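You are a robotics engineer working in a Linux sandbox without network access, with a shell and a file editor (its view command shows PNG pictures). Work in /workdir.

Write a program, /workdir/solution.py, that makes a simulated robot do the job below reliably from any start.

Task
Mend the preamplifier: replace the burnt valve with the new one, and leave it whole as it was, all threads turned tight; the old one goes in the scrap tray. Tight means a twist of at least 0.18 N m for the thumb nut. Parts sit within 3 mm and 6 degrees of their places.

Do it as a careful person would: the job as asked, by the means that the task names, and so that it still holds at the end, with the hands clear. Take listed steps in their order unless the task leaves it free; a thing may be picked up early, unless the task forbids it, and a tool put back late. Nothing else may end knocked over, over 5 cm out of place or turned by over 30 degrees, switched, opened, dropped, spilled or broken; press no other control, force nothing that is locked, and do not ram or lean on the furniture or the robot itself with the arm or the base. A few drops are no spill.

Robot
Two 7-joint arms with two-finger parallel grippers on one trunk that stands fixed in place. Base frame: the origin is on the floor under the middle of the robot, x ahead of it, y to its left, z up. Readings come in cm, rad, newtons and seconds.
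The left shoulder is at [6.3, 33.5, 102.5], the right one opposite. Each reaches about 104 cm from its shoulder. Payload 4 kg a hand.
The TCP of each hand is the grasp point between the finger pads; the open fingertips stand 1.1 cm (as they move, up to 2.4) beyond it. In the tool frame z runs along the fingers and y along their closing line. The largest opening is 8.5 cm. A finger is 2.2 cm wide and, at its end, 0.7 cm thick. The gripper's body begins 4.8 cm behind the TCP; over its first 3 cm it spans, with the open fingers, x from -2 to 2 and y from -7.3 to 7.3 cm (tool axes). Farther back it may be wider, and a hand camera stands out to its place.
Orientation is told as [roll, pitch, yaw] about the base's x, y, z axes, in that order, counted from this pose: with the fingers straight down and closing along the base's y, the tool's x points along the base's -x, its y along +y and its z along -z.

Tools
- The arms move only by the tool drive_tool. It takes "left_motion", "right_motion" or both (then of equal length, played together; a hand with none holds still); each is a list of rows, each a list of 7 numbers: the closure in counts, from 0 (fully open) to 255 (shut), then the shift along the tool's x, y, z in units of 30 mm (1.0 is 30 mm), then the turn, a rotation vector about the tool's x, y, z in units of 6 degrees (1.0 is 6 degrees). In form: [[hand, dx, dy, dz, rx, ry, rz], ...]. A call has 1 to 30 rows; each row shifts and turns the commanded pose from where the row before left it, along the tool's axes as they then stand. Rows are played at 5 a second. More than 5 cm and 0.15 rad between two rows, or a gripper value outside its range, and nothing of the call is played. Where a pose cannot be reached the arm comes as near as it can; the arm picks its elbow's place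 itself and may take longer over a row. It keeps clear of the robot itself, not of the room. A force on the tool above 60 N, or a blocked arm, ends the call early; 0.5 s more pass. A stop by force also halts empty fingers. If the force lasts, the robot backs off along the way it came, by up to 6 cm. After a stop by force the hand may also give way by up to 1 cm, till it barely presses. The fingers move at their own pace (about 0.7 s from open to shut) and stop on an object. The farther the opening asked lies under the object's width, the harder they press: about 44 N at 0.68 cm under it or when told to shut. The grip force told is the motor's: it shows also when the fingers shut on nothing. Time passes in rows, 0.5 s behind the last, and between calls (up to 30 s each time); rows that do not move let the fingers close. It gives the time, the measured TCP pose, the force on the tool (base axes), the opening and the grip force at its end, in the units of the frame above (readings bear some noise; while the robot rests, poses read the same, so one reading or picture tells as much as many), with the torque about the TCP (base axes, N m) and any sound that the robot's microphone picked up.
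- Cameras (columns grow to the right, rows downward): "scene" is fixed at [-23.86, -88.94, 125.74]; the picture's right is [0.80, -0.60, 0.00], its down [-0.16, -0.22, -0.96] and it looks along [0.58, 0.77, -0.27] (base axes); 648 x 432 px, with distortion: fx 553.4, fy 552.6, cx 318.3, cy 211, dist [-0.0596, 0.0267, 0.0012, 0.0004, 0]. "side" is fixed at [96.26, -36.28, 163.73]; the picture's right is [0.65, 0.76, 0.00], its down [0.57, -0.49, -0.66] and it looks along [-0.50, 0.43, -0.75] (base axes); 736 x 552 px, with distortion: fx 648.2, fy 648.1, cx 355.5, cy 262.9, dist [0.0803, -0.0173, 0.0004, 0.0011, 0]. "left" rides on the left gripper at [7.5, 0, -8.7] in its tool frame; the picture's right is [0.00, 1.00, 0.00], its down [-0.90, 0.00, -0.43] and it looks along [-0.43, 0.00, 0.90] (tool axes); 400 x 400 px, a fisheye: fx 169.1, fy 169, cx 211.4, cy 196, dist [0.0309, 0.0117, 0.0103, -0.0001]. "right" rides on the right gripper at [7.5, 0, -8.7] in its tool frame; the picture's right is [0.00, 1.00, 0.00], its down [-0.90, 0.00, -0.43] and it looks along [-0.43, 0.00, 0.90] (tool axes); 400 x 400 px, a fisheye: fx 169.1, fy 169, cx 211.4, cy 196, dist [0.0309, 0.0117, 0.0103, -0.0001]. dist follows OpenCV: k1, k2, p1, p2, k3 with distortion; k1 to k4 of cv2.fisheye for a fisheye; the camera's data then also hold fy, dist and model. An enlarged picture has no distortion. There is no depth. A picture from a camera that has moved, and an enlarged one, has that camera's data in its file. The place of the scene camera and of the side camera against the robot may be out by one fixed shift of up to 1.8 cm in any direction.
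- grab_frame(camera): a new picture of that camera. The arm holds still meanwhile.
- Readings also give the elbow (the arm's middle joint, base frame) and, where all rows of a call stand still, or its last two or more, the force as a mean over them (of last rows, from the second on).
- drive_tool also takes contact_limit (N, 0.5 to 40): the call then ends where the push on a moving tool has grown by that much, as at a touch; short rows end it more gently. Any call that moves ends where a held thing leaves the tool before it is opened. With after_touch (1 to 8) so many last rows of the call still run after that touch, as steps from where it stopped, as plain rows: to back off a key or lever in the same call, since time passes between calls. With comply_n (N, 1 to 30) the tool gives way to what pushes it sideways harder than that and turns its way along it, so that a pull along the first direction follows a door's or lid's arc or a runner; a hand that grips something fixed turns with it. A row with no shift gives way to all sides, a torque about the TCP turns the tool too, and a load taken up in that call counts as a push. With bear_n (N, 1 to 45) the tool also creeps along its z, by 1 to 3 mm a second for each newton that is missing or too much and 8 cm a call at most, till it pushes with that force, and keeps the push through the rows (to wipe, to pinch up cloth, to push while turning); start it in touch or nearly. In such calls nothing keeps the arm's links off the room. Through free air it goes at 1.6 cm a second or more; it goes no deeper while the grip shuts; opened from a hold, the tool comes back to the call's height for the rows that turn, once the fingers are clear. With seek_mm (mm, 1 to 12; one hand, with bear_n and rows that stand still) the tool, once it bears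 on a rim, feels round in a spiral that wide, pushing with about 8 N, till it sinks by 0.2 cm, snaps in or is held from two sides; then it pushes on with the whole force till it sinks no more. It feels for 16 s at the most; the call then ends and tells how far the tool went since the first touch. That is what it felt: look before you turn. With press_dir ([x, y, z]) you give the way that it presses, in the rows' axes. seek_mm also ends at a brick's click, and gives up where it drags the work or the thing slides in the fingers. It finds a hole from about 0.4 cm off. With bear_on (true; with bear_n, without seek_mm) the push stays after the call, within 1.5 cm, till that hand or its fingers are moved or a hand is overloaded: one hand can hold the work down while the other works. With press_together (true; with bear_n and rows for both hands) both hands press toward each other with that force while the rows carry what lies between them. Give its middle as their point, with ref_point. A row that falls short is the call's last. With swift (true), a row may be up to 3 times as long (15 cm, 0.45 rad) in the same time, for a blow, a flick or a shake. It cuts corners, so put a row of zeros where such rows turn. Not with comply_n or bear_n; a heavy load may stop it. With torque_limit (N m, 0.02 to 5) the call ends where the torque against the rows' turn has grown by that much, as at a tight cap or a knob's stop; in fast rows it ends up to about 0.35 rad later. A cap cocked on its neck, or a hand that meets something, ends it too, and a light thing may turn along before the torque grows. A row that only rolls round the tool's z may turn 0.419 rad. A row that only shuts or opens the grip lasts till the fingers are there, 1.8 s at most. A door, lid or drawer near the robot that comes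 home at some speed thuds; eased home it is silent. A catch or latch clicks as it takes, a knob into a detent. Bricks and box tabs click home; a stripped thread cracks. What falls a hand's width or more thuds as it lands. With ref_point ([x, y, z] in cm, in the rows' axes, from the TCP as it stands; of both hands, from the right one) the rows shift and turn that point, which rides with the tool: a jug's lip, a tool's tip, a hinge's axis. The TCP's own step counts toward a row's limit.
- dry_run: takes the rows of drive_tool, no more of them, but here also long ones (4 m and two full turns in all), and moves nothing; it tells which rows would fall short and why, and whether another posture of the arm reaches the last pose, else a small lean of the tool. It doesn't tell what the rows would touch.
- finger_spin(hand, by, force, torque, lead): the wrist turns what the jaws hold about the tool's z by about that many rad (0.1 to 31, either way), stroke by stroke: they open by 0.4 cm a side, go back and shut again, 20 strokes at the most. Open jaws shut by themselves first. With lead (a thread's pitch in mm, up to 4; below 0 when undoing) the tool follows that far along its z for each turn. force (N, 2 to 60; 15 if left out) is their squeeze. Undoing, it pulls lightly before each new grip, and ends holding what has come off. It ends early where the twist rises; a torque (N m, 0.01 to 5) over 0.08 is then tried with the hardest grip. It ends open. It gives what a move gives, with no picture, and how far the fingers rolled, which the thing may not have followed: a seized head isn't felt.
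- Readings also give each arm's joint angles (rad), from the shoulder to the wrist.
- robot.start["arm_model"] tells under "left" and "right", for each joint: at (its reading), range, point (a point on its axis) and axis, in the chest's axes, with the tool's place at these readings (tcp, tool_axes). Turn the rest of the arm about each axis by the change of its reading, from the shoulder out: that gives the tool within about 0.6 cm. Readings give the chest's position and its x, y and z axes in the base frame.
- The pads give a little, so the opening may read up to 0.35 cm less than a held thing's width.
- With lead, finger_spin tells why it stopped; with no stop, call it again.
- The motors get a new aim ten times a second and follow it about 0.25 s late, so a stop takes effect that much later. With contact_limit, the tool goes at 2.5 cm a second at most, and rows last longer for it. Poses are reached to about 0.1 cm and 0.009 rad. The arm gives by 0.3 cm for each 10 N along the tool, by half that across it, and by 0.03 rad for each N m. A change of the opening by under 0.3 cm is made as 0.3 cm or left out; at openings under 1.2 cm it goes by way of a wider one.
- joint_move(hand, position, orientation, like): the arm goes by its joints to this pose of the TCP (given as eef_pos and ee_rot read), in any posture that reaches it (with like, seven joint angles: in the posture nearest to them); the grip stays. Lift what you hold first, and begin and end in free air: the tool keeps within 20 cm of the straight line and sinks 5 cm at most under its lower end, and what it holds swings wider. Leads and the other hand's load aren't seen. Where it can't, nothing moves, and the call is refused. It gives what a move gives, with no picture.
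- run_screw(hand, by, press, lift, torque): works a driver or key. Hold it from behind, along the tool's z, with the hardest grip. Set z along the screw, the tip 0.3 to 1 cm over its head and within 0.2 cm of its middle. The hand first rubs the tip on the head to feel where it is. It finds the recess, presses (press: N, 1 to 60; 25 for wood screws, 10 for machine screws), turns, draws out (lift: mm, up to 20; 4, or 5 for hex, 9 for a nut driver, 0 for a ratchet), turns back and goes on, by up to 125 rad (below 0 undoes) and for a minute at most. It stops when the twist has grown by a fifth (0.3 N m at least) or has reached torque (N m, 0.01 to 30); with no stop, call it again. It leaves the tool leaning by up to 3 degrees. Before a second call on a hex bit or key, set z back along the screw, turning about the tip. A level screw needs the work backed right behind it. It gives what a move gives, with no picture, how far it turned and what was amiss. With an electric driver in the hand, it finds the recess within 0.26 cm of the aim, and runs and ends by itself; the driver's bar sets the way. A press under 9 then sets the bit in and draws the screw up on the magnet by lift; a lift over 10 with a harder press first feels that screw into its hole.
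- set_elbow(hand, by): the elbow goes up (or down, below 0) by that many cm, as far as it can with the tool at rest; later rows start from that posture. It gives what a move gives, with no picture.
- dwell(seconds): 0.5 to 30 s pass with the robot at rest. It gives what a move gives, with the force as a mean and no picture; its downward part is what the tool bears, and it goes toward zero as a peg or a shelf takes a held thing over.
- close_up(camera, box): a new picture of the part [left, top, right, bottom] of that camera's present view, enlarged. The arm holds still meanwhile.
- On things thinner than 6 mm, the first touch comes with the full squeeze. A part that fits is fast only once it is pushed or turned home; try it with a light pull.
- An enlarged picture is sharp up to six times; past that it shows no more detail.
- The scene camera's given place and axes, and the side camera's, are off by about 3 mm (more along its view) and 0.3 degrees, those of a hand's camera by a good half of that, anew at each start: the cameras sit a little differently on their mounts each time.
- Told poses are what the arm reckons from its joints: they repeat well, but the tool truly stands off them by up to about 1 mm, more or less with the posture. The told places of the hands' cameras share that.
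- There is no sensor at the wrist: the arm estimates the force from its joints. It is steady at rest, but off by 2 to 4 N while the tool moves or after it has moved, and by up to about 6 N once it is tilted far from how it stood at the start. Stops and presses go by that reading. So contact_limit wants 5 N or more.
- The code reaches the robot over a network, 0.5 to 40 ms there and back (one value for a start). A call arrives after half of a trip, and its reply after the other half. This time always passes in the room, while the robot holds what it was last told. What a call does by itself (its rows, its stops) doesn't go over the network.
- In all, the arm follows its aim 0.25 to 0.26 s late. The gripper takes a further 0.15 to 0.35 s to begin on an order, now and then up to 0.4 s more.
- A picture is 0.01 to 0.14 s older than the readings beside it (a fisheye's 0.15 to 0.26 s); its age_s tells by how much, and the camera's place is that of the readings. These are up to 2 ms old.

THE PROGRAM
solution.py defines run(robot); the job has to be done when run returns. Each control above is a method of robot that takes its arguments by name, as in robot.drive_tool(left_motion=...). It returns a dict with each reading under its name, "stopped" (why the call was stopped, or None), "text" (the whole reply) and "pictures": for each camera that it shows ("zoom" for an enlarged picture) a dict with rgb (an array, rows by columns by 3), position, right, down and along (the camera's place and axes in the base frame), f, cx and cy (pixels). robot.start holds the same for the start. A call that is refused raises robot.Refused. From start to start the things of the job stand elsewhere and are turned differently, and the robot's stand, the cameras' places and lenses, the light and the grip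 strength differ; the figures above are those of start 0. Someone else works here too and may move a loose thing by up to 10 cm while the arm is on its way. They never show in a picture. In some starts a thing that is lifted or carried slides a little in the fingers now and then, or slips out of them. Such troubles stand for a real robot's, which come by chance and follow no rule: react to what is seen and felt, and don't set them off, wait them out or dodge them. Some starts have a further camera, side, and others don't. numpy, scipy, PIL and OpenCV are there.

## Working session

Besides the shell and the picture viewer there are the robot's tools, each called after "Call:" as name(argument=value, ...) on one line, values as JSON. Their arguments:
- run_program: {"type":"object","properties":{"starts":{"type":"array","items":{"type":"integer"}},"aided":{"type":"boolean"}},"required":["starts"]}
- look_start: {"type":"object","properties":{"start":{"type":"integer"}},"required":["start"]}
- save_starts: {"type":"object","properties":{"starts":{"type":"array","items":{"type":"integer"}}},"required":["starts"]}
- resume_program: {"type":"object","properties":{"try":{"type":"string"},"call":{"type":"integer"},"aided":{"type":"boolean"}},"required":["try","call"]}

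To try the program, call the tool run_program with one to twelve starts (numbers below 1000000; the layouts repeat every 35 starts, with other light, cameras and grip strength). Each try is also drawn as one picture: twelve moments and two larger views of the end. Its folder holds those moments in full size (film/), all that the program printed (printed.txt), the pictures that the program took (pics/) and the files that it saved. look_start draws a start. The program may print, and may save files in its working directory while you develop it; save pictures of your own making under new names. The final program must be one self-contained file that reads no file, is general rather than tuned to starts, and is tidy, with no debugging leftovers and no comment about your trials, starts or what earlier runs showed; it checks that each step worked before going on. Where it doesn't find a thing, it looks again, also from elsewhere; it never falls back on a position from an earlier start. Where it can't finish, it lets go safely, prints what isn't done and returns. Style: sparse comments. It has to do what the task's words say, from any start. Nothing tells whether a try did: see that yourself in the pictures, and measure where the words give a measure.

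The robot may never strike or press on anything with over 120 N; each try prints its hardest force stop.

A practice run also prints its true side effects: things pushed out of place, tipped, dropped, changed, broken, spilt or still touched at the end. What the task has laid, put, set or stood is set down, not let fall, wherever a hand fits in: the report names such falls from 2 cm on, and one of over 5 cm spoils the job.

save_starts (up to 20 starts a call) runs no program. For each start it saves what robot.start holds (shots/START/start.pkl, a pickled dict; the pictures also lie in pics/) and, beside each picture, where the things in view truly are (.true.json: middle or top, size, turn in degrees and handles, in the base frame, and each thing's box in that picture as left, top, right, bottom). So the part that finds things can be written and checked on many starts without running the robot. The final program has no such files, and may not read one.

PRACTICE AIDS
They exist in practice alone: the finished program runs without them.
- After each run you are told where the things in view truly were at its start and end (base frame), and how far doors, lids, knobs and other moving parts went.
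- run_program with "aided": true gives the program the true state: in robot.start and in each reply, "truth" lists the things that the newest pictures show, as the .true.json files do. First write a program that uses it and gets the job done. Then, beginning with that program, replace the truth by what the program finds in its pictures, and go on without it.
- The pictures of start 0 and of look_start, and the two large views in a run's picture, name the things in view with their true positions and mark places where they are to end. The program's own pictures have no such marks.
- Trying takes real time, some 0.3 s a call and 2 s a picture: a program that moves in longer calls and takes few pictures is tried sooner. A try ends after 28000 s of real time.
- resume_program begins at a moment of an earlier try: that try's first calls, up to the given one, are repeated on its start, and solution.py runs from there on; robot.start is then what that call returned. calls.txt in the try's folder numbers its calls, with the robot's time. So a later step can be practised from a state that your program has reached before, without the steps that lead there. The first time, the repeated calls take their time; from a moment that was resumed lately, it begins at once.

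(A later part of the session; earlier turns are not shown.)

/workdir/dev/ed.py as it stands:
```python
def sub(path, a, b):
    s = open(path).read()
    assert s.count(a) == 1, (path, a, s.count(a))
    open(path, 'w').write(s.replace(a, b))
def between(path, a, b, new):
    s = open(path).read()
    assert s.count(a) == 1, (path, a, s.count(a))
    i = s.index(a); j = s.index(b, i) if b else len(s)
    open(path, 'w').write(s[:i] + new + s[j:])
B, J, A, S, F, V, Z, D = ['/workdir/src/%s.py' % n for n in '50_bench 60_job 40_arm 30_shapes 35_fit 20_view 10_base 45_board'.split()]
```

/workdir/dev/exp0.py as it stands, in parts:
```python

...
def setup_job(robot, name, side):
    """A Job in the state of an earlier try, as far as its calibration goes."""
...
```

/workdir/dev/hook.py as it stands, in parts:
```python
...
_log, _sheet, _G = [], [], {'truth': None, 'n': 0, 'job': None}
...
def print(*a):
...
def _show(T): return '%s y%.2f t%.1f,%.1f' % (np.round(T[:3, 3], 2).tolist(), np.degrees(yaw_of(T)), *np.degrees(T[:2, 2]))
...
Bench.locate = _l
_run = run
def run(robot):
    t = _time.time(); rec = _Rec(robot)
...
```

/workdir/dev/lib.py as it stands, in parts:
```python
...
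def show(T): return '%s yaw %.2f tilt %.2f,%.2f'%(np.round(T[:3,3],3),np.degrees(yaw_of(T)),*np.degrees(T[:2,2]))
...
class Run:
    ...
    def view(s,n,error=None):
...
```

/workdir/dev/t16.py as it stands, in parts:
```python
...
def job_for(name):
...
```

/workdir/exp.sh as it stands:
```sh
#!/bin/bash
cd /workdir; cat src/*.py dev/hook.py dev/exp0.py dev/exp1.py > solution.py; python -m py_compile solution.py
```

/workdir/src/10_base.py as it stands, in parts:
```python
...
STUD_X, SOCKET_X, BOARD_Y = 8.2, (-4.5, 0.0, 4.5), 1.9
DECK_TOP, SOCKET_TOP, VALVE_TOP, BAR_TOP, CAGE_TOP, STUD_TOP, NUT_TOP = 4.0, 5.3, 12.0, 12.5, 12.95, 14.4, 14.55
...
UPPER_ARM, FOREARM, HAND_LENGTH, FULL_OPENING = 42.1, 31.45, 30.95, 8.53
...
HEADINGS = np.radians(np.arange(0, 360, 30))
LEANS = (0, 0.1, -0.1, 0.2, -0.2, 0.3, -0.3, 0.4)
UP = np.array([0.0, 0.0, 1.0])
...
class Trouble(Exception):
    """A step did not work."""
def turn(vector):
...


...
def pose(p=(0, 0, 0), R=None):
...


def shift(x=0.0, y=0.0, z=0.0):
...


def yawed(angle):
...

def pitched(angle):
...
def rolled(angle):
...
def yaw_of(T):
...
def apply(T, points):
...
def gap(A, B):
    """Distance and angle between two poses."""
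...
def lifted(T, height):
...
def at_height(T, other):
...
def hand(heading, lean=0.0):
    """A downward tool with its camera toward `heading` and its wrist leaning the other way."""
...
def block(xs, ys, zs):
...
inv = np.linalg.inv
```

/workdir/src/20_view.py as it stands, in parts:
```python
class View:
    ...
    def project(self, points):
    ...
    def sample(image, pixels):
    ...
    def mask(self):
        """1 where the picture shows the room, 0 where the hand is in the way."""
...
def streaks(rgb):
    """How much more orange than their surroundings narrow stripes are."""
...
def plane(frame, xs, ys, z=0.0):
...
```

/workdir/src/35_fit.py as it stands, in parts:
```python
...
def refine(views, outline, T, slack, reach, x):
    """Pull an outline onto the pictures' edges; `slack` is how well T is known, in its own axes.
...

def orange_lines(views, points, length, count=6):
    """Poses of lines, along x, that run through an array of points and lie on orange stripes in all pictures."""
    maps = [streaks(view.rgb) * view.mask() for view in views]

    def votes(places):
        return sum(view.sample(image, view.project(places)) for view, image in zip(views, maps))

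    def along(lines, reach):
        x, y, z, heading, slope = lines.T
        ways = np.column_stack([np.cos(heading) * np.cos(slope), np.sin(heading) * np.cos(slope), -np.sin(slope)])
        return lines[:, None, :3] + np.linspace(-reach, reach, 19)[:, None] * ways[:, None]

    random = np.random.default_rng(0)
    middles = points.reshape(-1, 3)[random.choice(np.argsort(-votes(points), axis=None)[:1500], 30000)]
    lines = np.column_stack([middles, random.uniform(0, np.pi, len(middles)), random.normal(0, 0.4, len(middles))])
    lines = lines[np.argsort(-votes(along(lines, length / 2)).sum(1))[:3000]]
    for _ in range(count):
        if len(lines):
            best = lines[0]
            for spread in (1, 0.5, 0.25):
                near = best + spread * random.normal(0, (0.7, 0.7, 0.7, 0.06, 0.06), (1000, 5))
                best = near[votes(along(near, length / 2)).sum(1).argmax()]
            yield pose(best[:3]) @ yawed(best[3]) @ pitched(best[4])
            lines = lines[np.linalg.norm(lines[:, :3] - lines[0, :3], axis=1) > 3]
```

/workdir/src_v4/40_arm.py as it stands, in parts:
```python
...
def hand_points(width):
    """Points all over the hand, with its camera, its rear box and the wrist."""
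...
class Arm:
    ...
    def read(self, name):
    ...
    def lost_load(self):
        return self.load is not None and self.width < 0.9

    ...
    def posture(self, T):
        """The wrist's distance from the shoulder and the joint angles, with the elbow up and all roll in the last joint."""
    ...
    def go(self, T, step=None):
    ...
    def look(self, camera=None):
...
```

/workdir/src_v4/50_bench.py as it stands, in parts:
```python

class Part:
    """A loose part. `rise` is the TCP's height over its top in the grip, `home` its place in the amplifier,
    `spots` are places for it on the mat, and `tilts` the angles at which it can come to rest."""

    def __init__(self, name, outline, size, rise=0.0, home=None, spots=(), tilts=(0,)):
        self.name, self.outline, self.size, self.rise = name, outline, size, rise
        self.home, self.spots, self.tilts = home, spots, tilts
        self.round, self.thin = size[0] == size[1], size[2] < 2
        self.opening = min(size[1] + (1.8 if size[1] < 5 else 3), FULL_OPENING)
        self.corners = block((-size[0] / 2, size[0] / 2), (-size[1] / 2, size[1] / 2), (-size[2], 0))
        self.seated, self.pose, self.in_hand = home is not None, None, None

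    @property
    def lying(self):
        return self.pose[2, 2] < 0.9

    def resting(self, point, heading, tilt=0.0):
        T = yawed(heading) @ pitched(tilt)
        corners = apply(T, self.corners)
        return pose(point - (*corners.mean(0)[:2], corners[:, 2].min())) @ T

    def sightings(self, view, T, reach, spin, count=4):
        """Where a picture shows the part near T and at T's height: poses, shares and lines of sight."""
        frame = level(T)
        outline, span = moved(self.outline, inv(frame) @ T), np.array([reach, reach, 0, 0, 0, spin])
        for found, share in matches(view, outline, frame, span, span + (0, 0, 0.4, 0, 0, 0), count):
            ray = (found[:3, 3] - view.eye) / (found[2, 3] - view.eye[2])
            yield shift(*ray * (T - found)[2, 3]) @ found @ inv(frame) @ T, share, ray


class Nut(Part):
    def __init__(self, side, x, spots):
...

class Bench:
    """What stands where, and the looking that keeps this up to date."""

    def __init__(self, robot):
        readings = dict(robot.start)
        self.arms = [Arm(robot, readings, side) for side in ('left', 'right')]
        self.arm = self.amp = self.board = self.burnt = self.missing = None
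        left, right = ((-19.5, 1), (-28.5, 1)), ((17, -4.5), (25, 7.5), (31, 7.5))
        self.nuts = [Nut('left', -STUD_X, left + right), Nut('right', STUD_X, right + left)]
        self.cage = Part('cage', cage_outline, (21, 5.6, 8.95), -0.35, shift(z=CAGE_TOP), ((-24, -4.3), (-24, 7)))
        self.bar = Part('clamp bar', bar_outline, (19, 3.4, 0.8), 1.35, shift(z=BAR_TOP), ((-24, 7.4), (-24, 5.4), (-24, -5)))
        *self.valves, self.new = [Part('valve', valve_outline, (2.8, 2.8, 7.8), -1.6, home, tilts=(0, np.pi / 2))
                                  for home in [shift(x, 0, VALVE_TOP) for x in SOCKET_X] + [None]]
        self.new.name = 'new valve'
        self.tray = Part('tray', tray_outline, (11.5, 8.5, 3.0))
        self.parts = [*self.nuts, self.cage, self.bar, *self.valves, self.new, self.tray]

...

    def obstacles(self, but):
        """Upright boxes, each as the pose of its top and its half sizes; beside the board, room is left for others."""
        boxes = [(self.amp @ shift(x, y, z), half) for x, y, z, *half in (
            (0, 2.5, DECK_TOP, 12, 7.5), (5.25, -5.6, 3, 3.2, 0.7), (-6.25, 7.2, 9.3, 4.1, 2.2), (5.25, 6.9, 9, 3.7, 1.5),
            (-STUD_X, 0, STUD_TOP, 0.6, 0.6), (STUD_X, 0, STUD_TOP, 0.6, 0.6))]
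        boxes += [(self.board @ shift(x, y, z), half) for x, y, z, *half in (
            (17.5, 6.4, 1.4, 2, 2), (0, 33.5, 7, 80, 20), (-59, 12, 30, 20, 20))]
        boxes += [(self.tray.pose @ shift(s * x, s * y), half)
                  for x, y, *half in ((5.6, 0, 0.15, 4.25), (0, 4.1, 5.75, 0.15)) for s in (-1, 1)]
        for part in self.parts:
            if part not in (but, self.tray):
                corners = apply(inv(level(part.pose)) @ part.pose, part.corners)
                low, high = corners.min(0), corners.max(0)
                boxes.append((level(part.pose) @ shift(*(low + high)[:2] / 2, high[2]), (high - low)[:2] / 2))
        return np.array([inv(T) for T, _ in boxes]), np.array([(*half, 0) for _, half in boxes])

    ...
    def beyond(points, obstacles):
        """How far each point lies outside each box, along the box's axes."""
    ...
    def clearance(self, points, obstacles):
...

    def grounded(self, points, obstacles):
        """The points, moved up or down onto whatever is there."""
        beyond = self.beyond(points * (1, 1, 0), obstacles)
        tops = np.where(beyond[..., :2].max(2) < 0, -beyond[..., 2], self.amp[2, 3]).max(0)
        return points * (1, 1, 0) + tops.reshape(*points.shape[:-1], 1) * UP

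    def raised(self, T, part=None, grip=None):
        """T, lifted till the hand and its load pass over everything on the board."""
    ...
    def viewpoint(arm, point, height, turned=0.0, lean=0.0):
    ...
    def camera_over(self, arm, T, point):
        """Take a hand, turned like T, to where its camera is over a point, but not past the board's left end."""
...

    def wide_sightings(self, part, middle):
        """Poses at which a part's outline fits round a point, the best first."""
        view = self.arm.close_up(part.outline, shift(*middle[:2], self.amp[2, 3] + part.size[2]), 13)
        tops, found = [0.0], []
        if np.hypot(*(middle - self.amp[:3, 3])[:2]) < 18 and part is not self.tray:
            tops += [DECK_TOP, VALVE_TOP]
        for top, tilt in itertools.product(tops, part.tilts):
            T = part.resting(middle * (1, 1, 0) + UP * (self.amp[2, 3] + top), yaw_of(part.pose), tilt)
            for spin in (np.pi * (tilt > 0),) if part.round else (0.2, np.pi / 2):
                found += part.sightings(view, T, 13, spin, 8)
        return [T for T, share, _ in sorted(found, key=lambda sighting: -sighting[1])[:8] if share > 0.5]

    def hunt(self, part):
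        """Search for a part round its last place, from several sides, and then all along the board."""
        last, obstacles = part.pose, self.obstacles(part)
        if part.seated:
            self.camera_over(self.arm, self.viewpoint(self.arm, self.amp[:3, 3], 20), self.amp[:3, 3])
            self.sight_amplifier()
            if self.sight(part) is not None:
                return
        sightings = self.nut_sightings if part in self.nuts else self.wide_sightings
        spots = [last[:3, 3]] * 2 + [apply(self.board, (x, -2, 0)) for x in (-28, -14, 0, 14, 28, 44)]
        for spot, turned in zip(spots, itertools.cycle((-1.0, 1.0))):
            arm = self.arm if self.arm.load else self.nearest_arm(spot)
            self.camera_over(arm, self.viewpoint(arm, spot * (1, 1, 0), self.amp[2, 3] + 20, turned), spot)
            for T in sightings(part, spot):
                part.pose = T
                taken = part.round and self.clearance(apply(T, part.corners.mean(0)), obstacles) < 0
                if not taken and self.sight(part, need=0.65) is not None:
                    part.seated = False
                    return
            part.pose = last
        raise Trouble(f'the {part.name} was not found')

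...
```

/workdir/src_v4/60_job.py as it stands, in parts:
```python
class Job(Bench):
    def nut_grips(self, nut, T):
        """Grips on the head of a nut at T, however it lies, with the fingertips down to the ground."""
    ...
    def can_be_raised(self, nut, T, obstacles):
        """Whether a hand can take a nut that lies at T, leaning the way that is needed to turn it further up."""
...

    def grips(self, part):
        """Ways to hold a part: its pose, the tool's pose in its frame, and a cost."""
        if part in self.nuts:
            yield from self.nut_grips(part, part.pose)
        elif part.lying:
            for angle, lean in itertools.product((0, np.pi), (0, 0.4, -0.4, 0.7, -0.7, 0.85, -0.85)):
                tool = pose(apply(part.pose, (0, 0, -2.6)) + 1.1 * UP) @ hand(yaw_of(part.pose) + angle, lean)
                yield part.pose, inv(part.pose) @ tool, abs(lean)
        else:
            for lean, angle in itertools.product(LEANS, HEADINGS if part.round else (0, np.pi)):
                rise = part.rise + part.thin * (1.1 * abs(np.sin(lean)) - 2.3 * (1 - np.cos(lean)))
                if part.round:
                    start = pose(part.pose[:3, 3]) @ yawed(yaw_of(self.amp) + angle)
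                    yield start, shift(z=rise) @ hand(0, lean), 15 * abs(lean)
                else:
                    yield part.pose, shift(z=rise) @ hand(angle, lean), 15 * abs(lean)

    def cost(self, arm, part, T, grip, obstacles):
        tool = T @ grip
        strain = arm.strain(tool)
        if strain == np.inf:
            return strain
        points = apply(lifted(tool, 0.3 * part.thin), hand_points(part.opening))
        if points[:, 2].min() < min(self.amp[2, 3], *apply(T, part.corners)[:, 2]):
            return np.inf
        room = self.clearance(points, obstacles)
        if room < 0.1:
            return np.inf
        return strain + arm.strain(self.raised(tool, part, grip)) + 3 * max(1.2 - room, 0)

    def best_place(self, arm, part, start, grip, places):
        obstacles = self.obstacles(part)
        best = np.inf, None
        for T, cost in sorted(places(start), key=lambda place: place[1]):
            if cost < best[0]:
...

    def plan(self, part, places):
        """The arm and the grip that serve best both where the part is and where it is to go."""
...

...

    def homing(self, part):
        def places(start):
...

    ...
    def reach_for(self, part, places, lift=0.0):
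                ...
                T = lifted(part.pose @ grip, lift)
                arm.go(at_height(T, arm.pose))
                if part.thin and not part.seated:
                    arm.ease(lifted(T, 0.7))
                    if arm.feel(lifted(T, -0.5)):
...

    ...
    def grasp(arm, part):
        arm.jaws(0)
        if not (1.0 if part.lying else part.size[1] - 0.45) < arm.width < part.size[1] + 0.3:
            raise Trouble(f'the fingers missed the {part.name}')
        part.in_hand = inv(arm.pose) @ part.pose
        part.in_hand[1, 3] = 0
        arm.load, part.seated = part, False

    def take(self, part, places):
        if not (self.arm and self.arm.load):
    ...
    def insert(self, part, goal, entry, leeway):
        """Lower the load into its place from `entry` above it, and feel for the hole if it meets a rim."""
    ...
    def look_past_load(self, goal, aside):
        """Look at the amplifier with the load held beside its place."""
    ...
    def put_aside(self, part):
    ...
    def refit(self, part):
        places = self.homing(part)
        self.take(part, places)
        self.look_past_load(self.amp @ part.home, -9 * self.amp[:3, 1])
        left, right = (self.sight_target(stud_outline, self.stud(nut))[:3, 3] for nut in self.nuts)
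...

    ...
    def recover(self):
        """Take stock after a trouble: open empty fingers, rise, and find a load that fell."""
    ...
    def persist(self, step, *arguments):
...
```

```bash
cd /workdir && python - <<'EOF'
exec(open('dev/ed.py').read())
between(F,'def orange_lines(',None,'''def orange_lines(views, points, length, count=6):
    """Poses of lines, along x, that run through an array of points and lie on orange stripes in the pictures."""
    maps = [streaks(view.rgb) * view.mask() for view in views]

    def votes(places):
        return sum(view.sample(image, view.project(places)) for view, image in zip(views, maps))

    def line_votes(lines):
        heading, slope = lines[:, 3:].T
        ways = np.column_stack([np.cos(heading) * np.cos(slope), np.sin(heading) * np.cos(slope), -np.sin(slope)])
        return votes(lines[:, None, :3] + np.linspace(-length / 2, length / 2, 19)[:, None] * ways[:, None]).sum(1)

    random, odds = np.random.default_rng(0), votes(points).ravel().astype(float) ** 6 + 1e-12
    middles = random.choice(points.reshape(-1, 3), 30000, p=odds / odds.sum())
    lines = np.column_stack([middles, random.uniform(0, np.pi, len(middles)), random.normal(0, 0.4, len(middles))])
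    lines = lines[np.argsort(-line_votes(lines))]
    for _ in range(count):
        best = lines[0]
        for spread in (1, 0.5, 0.25):
            near = best + spread * random.normal(0, (0.7, 0.7, 0.7, 0.06, 0.06), (1000, 5))
            best = near[line_votes(near).argmax()]
        T = pose(best[:3]) @ yawed(best[3]) @ pitched(best[4])
        yield T
        lines = lines[1:][(abs(apply(inv(T), lines[1:, :3])) > (5, 2.5, 4)).any(1)]
        if not len(lines):
            return
''')
between(B,'class Part:','    def sightings(','''class Part:
    """A loose part. `rise` is the TCP's height over its top in the grip, `home` its place in the amplifier,
    `spots` are places for it on the mat, and `tilts` the angles at which it can come to rest."""
    tipped = staticmethod(pitched)

    def __init__(self, name, outline, size, rise=0.0, home=None, spots=(), tilts=(0,)):
        self.name, self.outline, self.size, self.rise = name, outline, size, rise
        self.home, self.spots, self.tilts = home, spots, tilts
        self.round, self.thin = size[0] == size[1], size[2] < 2
        self.corners = block((-size[0] / 2, size[0] / 2), (-size[1] / 2, size[1] / 2), (-size[2], 0))
        self.seated, self.pose, self.in_hand = home is not None, None, None
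        self.cramped, self.failed_grips = False, []

    @property
    def lying(self):
        return self.pose[2, 2] < 0.9

    @property
    def girth(self):
        return self.size[1]

    @property
    def opening(self):
        return min(self.girth + (0.9 if self.cramped else 1.8 if self.girth < 5 else 3), FULL_OPENING)

    def resting(self, point, heading, tilt=0.0):
        T = yawed(heading) @ self.tipped(tilt)
        corners = apply(T, self.corners)
        return pose(point - (*corners.mean(0)[:2], corners[:, 2].min())) @ T

''')
sub(B,'''class Bench:
''','''class Bar(Part):
    """The clamp bar counts as lying when it stands on its long edge. Let go at one of its tilts, it falls flat."""
    tipped = staticmethod(rolled)

    def __init__(self):
        super().__init__('clamp bar', bar_outline, (19, 3.4, 0.8), 1.35, shift(z=BAR_TOP),
                         ((-24, 7.4), (-24, 5.4), (-24, -5)), (np.pi / 2 - 0.45, np.pi / 2 + 0.45))

    @property
    def lying(self):
        return self.pose[2, 1] > abs(self.pose[2, 2])

    @property
    def girth(self):
        return self.size[2 if self.lying else 1]

    def likeliest(self, T):
        """Of the four poses that look like T, the one that faces up and runs the way the bar did."""
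        alike = [T @ shift(z=-0.4) @ flip @ shift(z=0.4) for flip in (np.eye(4), rolled(np.pi), pitched(np.pi), yawed(np.pi))]
        return max(alike, key=lambda T: T[2, 1] + T[2, 2] + T[:3, 0] @ self.pose[:3, 0])


class Bench:
''')
sub(B,"""        self.bar = Part('clamp bar', bar_outline, (19, 3.4, 0.8), 1.35, shift(z=BAR_TOP), ((-24, 7.4), (-24, 5.4), (-24, -5)))
""","""        self.bar = Bar()
""")
sub(B,'def obstacles(self, but):','def obstacles(self, but, behind=0):')
sub(B,'(0, 33.5, 7, 80, 20)','(0, 33.5 + behind, 7, 80, 20)')
sub(B,'''    def grounded(self''','''    def floor(self, points):
        """Height of the board, or of the table beside it, under the points."""
        outside = abs(apply(inv(self.board @ shift(y=BOARD_Y)), points)[..., :2]) > (34, 10)
        return self.amp[2, 3] - 0.9 * outside.any(-1)

    def grounded(self''')
sub(B,'-beyond[..., 2], self.amp[2, 3]).max(0)','-beyond[..., 2], self.floor(points).ravel()).max(0)')
sub(B,'''    def wide_sightings(''','''    def bar_sightings(self, bar, middle):
        """Poses of the bar near a point, however it lies, from pictures taken on three sides of that point."""
        arm, views, found = self.arm, [], []
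        for angle in yaw_of(arm.pose) + np.radians((0, 120, 240)):
            self.camera_over(arm, self.viewpoint(arm, middle * (1, 1, 0), self.amp[2, 3] + 25), middle + 11 * yawed(angle)[:3, 0])
            views.append(arm.look())
        xs = apply(inv(self.board), middle)[0] + np.arange(-20, 20, 0.6)
        points = np.vstack([plane(self.board, xs, np.arange(-14, 26, 0.6), z) for z in np.arange(-0.6, 16, 0.6)])
        for axis in orange_lines(views, points, bar.size[0]):
            fits = [refine(views, bar_outline, axis @ rolled(roll) @ shift(x, 0, 0.4), np.array([2, 1, 1, 0.4, 0.1, 0.1]), 6.0, np.zeros(6))
                    for roll in np.radians((0, 45, 90, 135)) for x in (-3, -1.5, 0, 1.5, 3)]
            found.append(max(fits, key=lambda fit: fit[1]))
        for T, share in sorted(found, key=lambda fit: -fit[1])[:2]:
            if share > 0.75:
                self.camera_over(arm, self.viewpoint(arm, T[:3, 3], 12), T[:3, 3])
                yield bar.likeliest(T)

    def wide_sightings(''')
sub(B,'''        sightings = self.nut_sightings if part in self.nuts else self.wide_sightings
''','''        sightings = {Nut: self.nut_sightings, Bar: self.bar_sightings, Part: self.wide_sightings}[type(part)]
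''')
sub(A,'self.width < 0.9','self.width < 0.3')
between(J,'    def grips(self, part):','    def best_place(','''    def grips(self, part):
        """Ways to hold a part: its pose, the tool's pose in its frame, and a cost."""
        if part in self.nuts:
            yield from self.nut_grips(part, part.pose)
        elif part is self.bar:
            top = shift(0, 0.9, -0.4) @ rolled(-np.pi / 2) if part.lying else np.eye(4)
            for x, lean, angle in itertools.product((0, 3, -3, 6.5, -6.5), LEANS, (0, np.pi)):
                rise = part.rise + 1.1 * abs(np.sin(lean)) - 2.3 * (1 - np.cos(lean))
                yield part.pose, top @ shift(x, 0, rise) @ hand(angle, lean), 15 * abs(lean) + 2 * abs(x)
        elif part.lying:
            for angle, lean in itertools.product((0, np.pi), (0, 0.4, -0.4, 0.7, -0.7, 0.85, -0.85)):
                tool = pose(apply(part.pose, (0, 0, -2.6)) + 1.1 * UP) @ hand(yaw_of(part.pose) + angle, lean)
                yield part.pose, inv(part.pose) @ tool, abs(lean)
        elif part.round:
            for lean, angle in itertools.product(LEANS, HEADINGS):
                yield pose(part.pose[:3, 3]) @ yawed(yaw_of(self.amp) + angle), shift(z=part.rise) @ hand(0, lean), 15 * abs(lean)
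        else:
            for lean, angle in itertools.product(LEANS, (0, np.pi)):
                yield part.pose, shift(z=part.rise) @ hand(angle, lean), 15 * abs(lean)

    def cost(self, arm, part, T, grip, obstacles):
        tool = T @ grip
        strain = arm.strain(tool)
        if strain == np.inf:
            return strain
        points = apply(lifted(tool, 0.3 * part.thin * (1 + part.cramped)), hand_points(part.opening))
        hand_height, part_height = ((p[:, 2] - self.floor(p)).min() for p in (points, apply(T, part.corners)))
        room = self.clearance(points, obstacles)
        if room < 0.1 or hand_height < min(part_height, 0):
            return np.inf
        return strain + arm.strain(self.raised(tool, part, grip)) + 3 * max(1.2 - room, 0)

''')
between(J,'    def plan(self','    def homing(','''    def best_grip(self, part, places, obstacles):
        options, best = [], (np.inf,)
        for start, grip, extra in self.grips(part):
            extra += 12 * sum(all(np.less(gap(start @ grip, T), (2, 0.45))) for T in part.failed_grips)
            options += [(extra + (arm is not self.arm) + self.cost(arm, part, start, grip, obstacles), arm, start, grip)
                        for arm in self.arms if arm.calibrated]
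        for cost, arm, start, grip in sorted(options, key=lambda option: option[0]):
            if cost < best[0]:
                cost += self.best_place(arm, part, start, grip, places)[0]
                best = min(best, (cost, arm, start, grip), key=lambda option: option[0])
        return best[1:]

    def plan(self, part, places):
        """The arm and the grip that serve best both where the part is and where it is to go.

        If there is no room, the fingers open less, and at last they may feel their way in behind the board."""
        for part.cramped, behind in ((False, 0), (True, 0), (True, 3), (True, 7), (True, 20)):
            if best := self.best_grip(part, places, self.obstacles(part, behind)):
                return best
        self.missing = part
        raise Trouble(f'no hand can get at the {part.name}')

    def parking(self, part):
        """Free places on the mat. A thin part that cannot be righted at one go is laid down there part of the way."""
        obstacles, found = self.obstacles(part), []
        tilts = part.tilts if part.thin and part.lying else (0,)
        for rank, spot in enumerate(part.spots):
            T = self.board @ shift(*spot)
            if self.clearance(plane(T, *(np.linspace(-s / 2, s / 2, 15) for s in part.size[:2])), obstacles) > 0.5:
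                for angle, tilt in itertools.product(HEADINGS if part.round else (0,), tilts):
                    place = part.resting(T[:3, 3], yaw_of(T) + angle, tilt)
                    dead_end = part.round and tilt > 0 and not self.can_be_raised(part, place, obstacles)
                    found.append((place, 2 * rank + 30 * tilt * part.round + 20 * dead_end))
        return lambda start: found

''')
sub(J,'''                arm.go(at_height(T, arm.pose))
''','''                arm.go(at_height(T, arm.pose))
                part.failed_grips += [T] * (not part.seated)
''')
sub(J,'''        if not (1.0 if part.lying else part.size[1] - 0.45) < arm.width < part.size[1] + 0.3:''','''        if not (1.0 if part.round and part.lying else part.girth - 0.45) < arm.width < part.girth + 0.3:''')
sub(J,'''        part.in_hand[1, 3] = 0
        arm.load, part.seated = part, False
''','''        part.in_hand[1, 3] -= apply(part.in_hand, (0, 0, -part.size[2] / 2))[1]
        arm.load, part.seated, part.failed_grips = part, False, []
''')
sub(J,'''        places = self.homing(part)
        self.take(part, places)
        self.look_past_load(self.amp''','''        if part.lying:
            self.put_aside(part)
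        places = self.homing(part)
        self.take(part, places)
        self.look_past_load(self.amp''')
EOF
grep -n "in_hand\[1, 3\]" src/*.py; python - <<'EOF'
import sys; sys.path.insert(0,'/workdir')
exec(open('/workdir/dev/lib.py').read())
print('ok')
EOF
```

```text
src/60_job.py:147:        part.in_hand[1, 3] -= apply(part.in_hand, (0, 0, -part.size[2] / 2))[1]
ok
```

```bash
cd /workdir && cat > dev/exp1.py <<'EOF'
def experiment(robot):
    job, arm, rd = setup_job(robot, '030_start29', 'left')
    for p, xy in ((job.cage, (-24, -4.3)), (job.nuts[0], (-19.5, 1)), (job.nuts[1], (17, -4.5)), (job.bar, (-22, 7))):
        p.seated, p.pose = False, p.resting(apply(job.amp, (*xy, 0)), yaw_of(job.amp))
    job.new.pose = job.valves[2].pose
    job.missing = job.bar; job.recover()
    print('Trouble none: bar at', _show(inv(job.amp) @ job.bar.pose))
    print('Trouble none:', job.persist(job.refit, job.bar))
EOF
python - <<'EOF'
exec(open('/workdir/dev/ed.py').read())
sub('/workdir/dev/hook.py','_run = run\n','''_bs = Bench.bar_sightings
def _b(self, bar, middle):
    n0 = len(_log); got = False
    for T in _bs(self, bar, middle):
        ts = [t for t in (_G['truth'] or []) if t['name'] == 'clamp bar']; got = True
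        print('  BAR #%d' % _G['n'], _show(inv(self.amp) @ T @ shift(z=-0.4)), 'pitch %.0f' % np.degrees(np.arcsin(T[2, 0])), ts and (np.round(apply(inv(self.amp), ts[0]['centre']), 1).tolist(), ts[0]['tilt']))
        yield T
    ts = [t for t in (_G['truth'] or []) if t['name'] == 'clamp bar']
    print('  BAR none', n0, ts and (np.round(apply(inv(self.amp), ts[0]['centre']), 1).tolist(), ts[0]['tilt']))
Bench.bar_sightings = _b
_look = Arm.look
def _lk(self, camera=None):
    v = _look(self, camera); _sheet.append(dict(n=_G['n'], who='look', error=self.error, cover=v.cover)); return v
Arm.look = _lk
_run = run
''')
EOF
./exp.sh
```

```text
(no output)
```

Call:
resume_program(try="030_start29", call=470, aided=true)

```text
start 29: the program ran to its end; ended at 1149 s after 182 calls; force stops 0; side effects: none; picture: runs/032_start29/film.png
truly, at the start (base frame, cm): preamplifier chassis middle [66.2, -0.9, 84.1], turned -88.0 degrees; valve cage middle [64.3, -1.0, 85.4], turned -88.0 degrees; valve middle [64.1, 3.5, 85.0], turned -88.0 degrees; valve middle [64.3, -1.0, 85.0], turned -88.0 degrees; valve middle [71.3, -18.3, 80.9], turned -88.0 degrees; thumb nut middle [64.0, 7.2, 90.6], turned -88.0 degrees; thumb nut middle [64.5, -9.2, 90.6], turned -88.0 degrees; burnt valve middle [64.4, -5.5, 85.0], turned -88.0 degrees; scrap tray top [63.6, -28.2, 77.3], turned -88.0 degrees; scrap tray middle [63.6, -28.2, 78.4], turned -88.0 degrees
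truly, at the end (base frame, cm): preamplifier chassis middle [66.1, -0.9, 84.1], turned -88.0 degrees; clamp bar middle [78.1, 22.1, 77.7], turned -86.0 degrees; valve cage middle [59.1, 22.9, 81.4], turned -88.0 degrees; valve middle [64.1, 3.5, 85.0], turned -88.0 degrees; valve middle [64.2, -1.0, 85.0], turned -88.0 degrees; valve middle [64.4, -5.5, 85.0], turned -77.0 degrees; thumb nut middle [64.5, 18.5, 77.7], turned -95.0 degrees; thumb nut middle [60.4, -18.1, 77.7], turned -116.0 degrees; burnt valve middle [64.4, -28.6, 78.8], turned -180.0 degrees; scrap tray top [63.6, -28.2, 77.3], turned -88.0 degrees; cassette deck power switch middle [85.9, 16.0, 83.5], turned to 0.0 degrees (shut 0.0, open 50.0); cable tester test button middle [84.2, 34.5, 80.7], slid to -0.0 (shut 0.0, open 0.2); cassette deck rewind button middle [84.5, 8.5, 82.6], slid to -0.0 (shut 0.0, open 0.2); cassette deck play button middle [84.5, 4.5, 82.6], slid to -0.0 (shut 0.0, open 0.2); cassette deck forward button middle [84.5, 0.5, 82.6], slid to -0.0 (shut 0.0, open 0.2); play well lid middle [96.4, 12.0, 83.7], turned to -0.0 degrees (shut 0.0, open 100.0)
truly, parts that move: cassette deck power switch turns from 0 (shut) to 50 (open) degrees: 0 at the start, 0 to 0 on the way, 0 at the end; cassette deck rewind button slides from 0 (shut) to 2 (open) mm: -0 at the start, -0 to -0 on the way, -0 at the end; cable tester test button slides from 0 (shut) to 2 (open) mm: -0 at the start, -0 to -0 on the way, -0 at the end; cassette deck play button slides from 0 (shut) to 2 (open) mm: -0 at the start, -0 to -0 on the way, -0 at the end; cassette deck forward button slides from 0 (shut) to 2 (open) mm: -0 at the start, -0 to -0 on the way, -0 at the end; cassette deck stop button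 slides from 0 (shut) to 2 (open) mm: -0 at the start, -0 to -0 on the way, -0 at the end; play well lid turns from 0 (shut) to 100 (open) degrees: -0 at the start, -0 to -0 on the way, -0 at the end
Trouble none: bar at [-22.63, 14.3, 0.77] y1.96 t2.2,-57.3
Trouble: no hand can get at the clamp bar.
Trouble: no hand can get at the clamp bar.
Trouble: no hand can get at the clamp bar.
Trouble: no hand can get at the clamp bar.
Trouble: no hand can get at the clamp bar.
Trouble: no hand can get at the clamp bar.
Trouble: no hand can get at the clamp bar.
Trouble: no hand can get at the clamp bar.
Trouble none: False
```

```bash
cd /workdir && python - <<'EOF'
exec(open('dev/ed.py').read())
between(J,'''            top = shift(0, 0.9, -0.4)''','''        elif part.lying:''','''            top = shift(0, 0.9, -0.4) @ rolled(-np.pi / 2) if part.lying else np.eye(4)
            rolls = (0, 0.1, -0.1, 0.3, -0.3) if part.lying else (0, 0.1, -0.1)
            for x, roll, lean, angle in itertools.product((0, 3, -3, 6.5, -6.5), rolls, LEANS, (0, np.pi)):
                rise = part.rise + 1.1 * abs(np.sin(lean)) - 2.3 * (1 - np.cos(lean))
                grip = top @ rolled(roll) @ shift(x, 0, rise) @ hand(angle, lean)
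                yield part.pose, grip, 15 * abs(lean) + 30 * abs(roll) + 2 * abs(x)
''')
sub(J,'''        part.in_hand = inv(arm.pose) @ part.pose
''','''        part.in_hand = inv(arm.pose) @ part.pose
        if not part.round:
            face = part.in_hand[:3, abs(part.in_hand[1, :3]).argmax()]
            part.in_hand = pose(R=turn(np.cross(face, (0, np.sign(face[1]), 0)))) @ part.in_hand
''')
EOF
cat > /tmp/a.py <<'EOF'
__name__='x'; exec(open('dev/t16.py').read())
job=job_for('030_start29'); job.arm=job.arms[0]
for p, xy in ((job.cage, (-24, -4.3)), (job.nuts[0], (-19.5, 1)), (job.nuts[1], (17, -4.5)), (job.bar, (-22, 7))):
    p.seated, p.pose = False, p.resting(apply(job.amp, (*xy, 0)), yaw_of(job.amp))
job.bar.pose=job.amp@shift(-22.63,14.3,.77)@yawed(.035)@rolled(np.pi/2)
t=time.time(); arm,start,grip=job.plan(job.bar,job.parking(job.bar)); print(arm.side,show(inv(job.amp)@start@grip),job.bar.cramped,time.time()-t)
c,T=job.best_place(arm,job.bar,start,grip,job.parking(job.bar)); print(c,show(inv(job.amp)@T),show(inv(job.amp)@T@grip))
job.nuts[1].pose=job.amp@shift(18,1.5,1.6)
t=time.time(); arm,start,grip=job.plan(job.nuts[1],job.homing(job.nuts[1])); print(arm.side,show(inv(job.amp)@start@grip),job.nuts[1].cramped,time.time()-t)
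EOF
python /tmp/a.py && ./exp.sh
```

```text
left [-22.629  14.272   3.054] yaw -34.63 tilt 5.13,17.04 True 1.6291353702545166
5.13282257397762 [-24.      5.04    1.879] yaw 0.00 tilt 0.00,-51.59 [-24.      6.008   3.947] yaw 67.32 tilt 5.72,-8.52
right [17.722  1.019  2.7  ] yaw -120.00 tilt 11.16,19.32 False 0.10777115821838379
```

```bash
cd /workdir && python - <<'EOF'
exec(open('dev/ed.py').read())
between(J,'''        part.in_hand = inv(arm.pose) @ part.pose
''','''        arm.load, part.seated, part.failed''','''        part.in_hand = part.clamped(inv(arm.pose) @ part.pose)
''')
sub(J,'self.best_place(arm, part, start, grip, places)[0]','self.best_place(arm, part, start, inv(part.clamped(inv(grip))), places)[0]')
sub(B,'''    def sightings(self, view''','''    def clamped(self, in_hand):
        """How the part sits in the hand once the pads have squared and centred it."""
        if not self.round:
            face = in_hand[:3, abs(in_hand[1, :3]).argmax()]
            in_hand = pose(R=turn(np.cross(face, (0, np.sign(face[1]), 0)))) @ in_hand
        return shift(y=-apply(in_hand, (0, 0, -self.size[2] / 2))[1]) @ in_hand

    def sightings(self, view''')
EOF
sed -i 's/job.best_place(arm,job.bar,start,grip,/job.best_place(arm,job.bar,start,inv(job.bar.clamped(inv(grip))),/' /tmp/a.py; python /tmp/a.py && ./exp.sh
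```

```text
Traceback (most recent call last):
  File "/tmp/a.py", line 6, in <module>
    t=time.time(); arm,start,grip=job.plan(job.bar,job.parking(job.bar)); print(arm.side,show(inv(job.amp)@start@grip),job.bar.cramped,time.time()-t)
                                  ~~~~~~~~^^^^^^^^^^^^^^^^^^^^^^^^^^^^^^
  File "/workdir/src/60_job.py", line 91, in plan
    raise Trouble(f'no hand can get at the {part.name}')
x.Trouble: no hand can get at the clamp bar
```

Call:
resume_program(try="030_start29", call=470, aided=true)

```text
start 29: the program ran to its end; ended at 1015 s after 48 calls; force stops 0; side effects: valve bar is still touched; picture: runs/033_start29/film.png
truly, at the start (base frame, cm): preamplifier chassis middle [66.2, -0.9, 84.1], turned -88.0 degrees; valve cage middle [64.3, -1.0, 85.4], turned -88.0 degrees; valve middle [64.1, 3.5, 85.0], turned -88.0 degrees; valve middle [64.3, -1.0, 85.0], turned -88.0 degrees; valve middle [71.3, -18.3, 80.9], turned -88.0 degrees; thumb nut middle [64.0, 7.2, 90.6], turned -88.0 degrees; thumb nut middle [64.5, -9.2, 90.6], turned -88.0 degrees; burnt valve middle [64.4, -5.5, 85.0], turned -88.0 degrees; scrap tray top [63.6, -28.2, 77.3], turned -88.0 degrees; scrap tray middle [63.6, -28.2, 78.4], turned -88.0 degrees
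truly, at the end (base frame, cm): preamplifier chassis middle [66.1, -0.9, 84.1], turned -88.0 degrees; clamp bar middle [78.4, 22.1, 94.9], turned -86.0 degrees; valve cage middle [59.1, 22.9, 81.4], turned -88.0 degrees; valve middle [64.1, 3.5, 85.0], turned -88.0 degrees; valve middle [64.2, -1.0, 85.0], turned -88.0 degrees; valve middle [64.4, -5.5, 85.0], turned -77.0 degrees; thumb nut middle [64.5, 18.5, 77.7], turned -95.0 degrees; thumb nut middle [60.4, -18.1, 77.7], turned -116.0 degrees; burnt valve middle [64.4, -28.6, 78.8], turned -180.0 degrees; scrap tray top [63.6, -28.2, 77.3], turned -88.0 degrees; cassette deck power switch middle [85.9, 16.0, 83.5], turned to -0.0 degrees (shut 0.0, open 50.0); cassette deck rewind button middle [84.5, 8.5, 82.6], slid to -0.0 (shut 0.0, open 0.2); cable tester test button middle [84.2, 34.5, 80.7], slid to -0.0 (shut 0.0, open 0.2); cassette deck play button middle [84.5, 4.5, 82.6], slid to -0.0 (shut 0.0, open 0.2); play well lid middle [96.4, 12.0, 83.7], turned to -0.0 degrees (shut 0.0, open 100.0); cassette deck forward button middle [84.5, 0.5, 82.6], slid to -0.0 (shut 0.0, open 0.2)
truly, parts that move: cassette deck power switch turns from 0 (shut) to 50 (open) degrees: 0 at the start, 0 to 0 on the way, -0 at the end; cassette deck rewind button slides from 0 (shut) to 2 (open) mm: -0 at the start, -0 to -0 on the way, -0 at the end; cable tester test button slides from 0 (shut) to 2 (open) mm: -0 at the start, -0 to -0 on the way, -0 at the end; cassette deck play button slides from 0 (shut) to 2 (open) mm: -0 at the start, -0 to -0 on the way, -0 at the end; cassette deck forward button slides from 0 (shut) to 2 (open) mm: -0 at the start, -0 to -0 on the way, -0 at the end; cassette deck stop button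 slides from 0 (shut) to 2 (open) mm: -0 at the start, -0 to -0 on the way, -0 at the end; play well lid turns from 0 (shut) to 100 (open) degrees: -0 at the start, -0 to -0 on the way, -0 at the end
Trouble none: bar at [-22.58, 14.32, 0.74] y0.99 t2.2,-57.2
Trouble: there is no place for the clamp bar.
Trouble: there is no place for the clamp bar.
Trouble: there is no place for the clamp bar.
Trouble: there is no place for the clamp bar.
Trouble: there is no place for the clamp bar.
Trouble: there is no place for the clamp bar.
Trouble: there is no place for the clamp bar.
Trouble: there is no place for the clamp bar.
Trouble none: False
```

```bash
cd /workdir && cat > /tmp/a.py <<'EOF'
__name__='x'; exec(open('dev/t16.py').read())
job=job_for('030_start29'); job.arm=arm=job.arms[0]
for p, xy in ((job.cage, (-24, -4.3)), (job.nuts[0], (-19.5, 1)), (job.nuts[1], (17, -4.5)), (job.bar, (-22, 7))):
    p.seated, p.pose = False, p.resting(apply(job.amp, (*xy, 0)), yaw_of(job.amp))
bar=job.bar; bar.pose=job.amp@shift(-22.63,14.3,.77)@yawed(.035)@rolled(np.pi/2); bar.cramped=True
ob=job.obstacles(bar)
top = shift(0, 0.9, -0.4) @ rolled(-np.pi / 2)
for y in (5.4,7.4,9):
  for tl in (-.45,-.35,.35,.45):
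    T=bar.resting(apply(job.board,(-24,y,0)),yaw_of(job.board),np.pi/2+tl); out=''
    for a in (0,np.pi):
        tool=T@top@shift(z=1.35)@hand(a)
        pts=apply(tool,hand_points(bar.opening)); b=job.beyond(pts,ob).max(2).min(1)
        out+=' | reach %.1f q %s room %.1f (%d) low %.1f'%(arm.posture(tool)[0],np.round(arm.posture(tool)[1][[3,5,6]],1),b.min(),b.argmin(),pts[:,2].min()-job.amp[2,3])
    print(y,tl,out)
EOF
python /tmp/a.py
```

```text
5.4 -0.45  | reach 77.9 q [0.  2.1 1.3] room -0.9 (7) low 0.9 | reach 77.9 q [ 0.   2.1 -1.8] room -0.9 (7) low 0.9
5.4 -0.35  | reach 75.0 q [-0.   2.   1.3] room -0.4 (7) low 1.1 | reach 75.0 q [-0.   2.  -1.8] room -0.4 (7) low 1.1
5.4 0.35  | reach 52.8 q [1.6 0.5 1.4] room -1.7 (15) low 1.1 | reach 52.8 q [ 1.6  0.5 -1.8] room -1.7 (15) low 1.1
5.4 0.45  | reach 49.7 q [1.7 0.3 1.4] room -2.1 (15) low 0.9 | reach 49.7 q [ 1.7  0.3 -1.8] room -2.1 (15) low 0.9
7.4 -0.45  | reach 79.8 q [0.  2.1 1.3] room -1.3 (7) low 0.9 | reach 79.8 q [ 0.   2.1 -1.8] room -1.3 (7) low 0.9
7.4 -0.35  | reach 76.9 q [-0.   2.   1.3] room -0.4 (7) low 1.1 | reach 76.9 q [-0.   2.  -1.8] room -0.4 (7) low 1.1
7.4 0.35  | reach 54.7 q [1.5 0.5 1.4] room -0.2 (15) low 1.1 | reach 54.7 q [ 1.5  0.5 -1.8] room -0.2 (15) low 1.1
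7.4 0.45  | reach 51.6 q [1.6 0.3 1.4] room -0.8 (15) low 0.9 | reach 51.6 q [ 1.6  0.3 -1.8] room -0.8 (15) low 0.9
9 -0.45  | reach 81.4 q [-0.   2.1  1.3] room -1.3 (7) low 0.9 | reach 81.4 q [-0.   2.1 -1.8] room -1.3 (7) low 0.9
9 -0.35  | reach 78.5 q [0.  2.  1.3] room -0.4 (7) low 1.1 | reach 78.5 q [ 0.   2.  -1.8] room -0.4 (7) low 1.1
9 0.35  | reach 56.3 q [1.4 0.5 1.4] room 1.0 (15) low 1.1 | reach 56.3 q [ 1.4  0.5 -1.8] room 1.0 (15) low 1.1
9 0.45  | reach 53.2 q [1.5 0.4 1.4] room 0.3 (15) low 0.9 | reach 53.2 q [ 1.5  0.4 -1.8] room 0.3 (15) low 0.9
```

```bash
cd /workdir && python - <<'EOF'
exec(open('dev/ed.py').read())
sub(B,"((-24, 7.4), (-24, 5.4), (-24, -5)), (np.pi / 2 - 0.45, np.pi / 2 + 0.45))","((-24, 7.4), (-24, 5.4), (-24, 9.4), (-24, -5)), (np.pi / 2 - 0.4, np.pi / 2 + 0.4))")
EOF
./exp.sh
```

```text
(no output)
```

Call:
resume_program(try="030_start29", call=470, aided=true)

```text
start 29: the program ran to its end; ended at 1406 s after 351 calls; force stops 0; side effects: none; picture: runs/034_start29/film.png
truly, at the start (base frame, cm): preamplifier chassis middle [66.2, -0.9, 84.1], turned -88.0 degrees; valve cage middle [64.3, -1.0, 85.4], turned -88.0 degrees; valve middle [64.1, 3.5, 85.0], turned -88.0 degrees; valve middle [64.3, -1.0, 85.0], turned -88.0 degrees; valve middle [71.3, -18.3, 80.9], turned -88.0 degrees; thumb nut middle [64.0, 7.2, 90.6], turned -88.0 degrees; thumb nut middle [64.5, -9.2, 90.6], turned -88.0 degrees; burnt valve middle [64.4, -5.5, 85.0], turned -88.0 degrees; scrap tray top [63.6, -28.2, 77.3], turned -88.0 degrees; scrap tray middle [63.6, -28.2, 78.4], turned -88.0 degrees
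truly, at the end (base frame, cm): preamplifier chassis middle [66.1, -0.9, 84.1], turned -88.0 degrees; clamp bar middle [78.0, 23.4, 76.4], turned -88.0 degrees; valve cage middle [59.1, 22.9, 81.4], turned -88.0 degrees; valve middle [64.1, 3.5, 85.0], turned -88.0 degrees; valve middle [64.2, -1.0, 85.0], turned -88.0 degrees; valve middle [64.4, -5.5, 85.0], turned -77.0 degrees; thumb nut middle [64.6, 18.5, 77.7], turned -95.0 degrees; thumb nut middle [60.4, -18.1, 77.7], turned -116.0 degrees; burnt valve middle [64.4, -28.6, 78.8], turned -180.0 degrees; scrap tray top [63.6, -28.2, 77.3], turned -88.0 degrees; cable tester test button middle [84.2, 34.5, 80.7], slid to -0.0 (shut 0.0, open 0.2); cassette deck power switch middle [85.9, 16.0, 83.5], turned to 0.0 degrees (shut 0.0, open 50.0); cassette deck rewind button middle [84.5, 8.5, 82.6], slid to -0.0 (shut 0.0, open 0.2); cassette deck play button middle [84.5, 4.5, 82.6], slid to -0.0 (shut 0.0, open 0.2); play well lid middle [96.4, 12.0, 83.7], turned to -0.0 degrees (shut 0.0, open 100.0); red test lead first plug middle [82.0, 51.6, 76.6], turned 180.0 degrees
truly, parts that move: cassette deck power switch turns from 0 (shut) to 50 (open) degrees: 0 at the start, 0 to 0 on the way, 0 at the end; cassette deck rewind button slides from 0 (shut) to 2 (open) mm: -0 at the start, -0 to -0 on the way, -0 at the end; cable tester test button slides from 0 (shut) to 2 (open) mm: -0 at the start, -0 to -0 on the way, -0 at the end; cassette deck play button slides from 0 (shut) to 2 (open) mm: -0 at the start, -0 to -0 on the way, -0 at the end; cassette deck forward button slides from 0 (shut) to 2 (open) mm: -0 at the start, -0 to -0 on the way, -0 at the end; cassette deck stop button slides from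 0 (shut) to 2 (open) mm: -0 at the start, -0 to -0 on the way, -0 at the end; play well lid turns from 0 (shut) to 100 (open) degrees: -0 at the start, -0 to -0 on the way, -0 at the end; cassette deck dub button slides from 0 (shut) to 2 (open) mm: -0 at the start, -0 to -0 on the way, -0 at the end
Trouble none: bar at [-22.61, 14.36, 0.74] y1.79 t2.2,-57.2
Trouble: the fingers missed the clamp bar.
Trouble: no hand can get at the clamp bar.
Trouble: no hand can get at the clamp bar.
Trouble: no hand can get at the clamp bar.
Trouble: something is in the way of the left hand.
Trouble: the left hand falls short.
Trouble: something is in the way of the left hand.
Trouble: something is in the way of the left hand.
Trouble none: False
```

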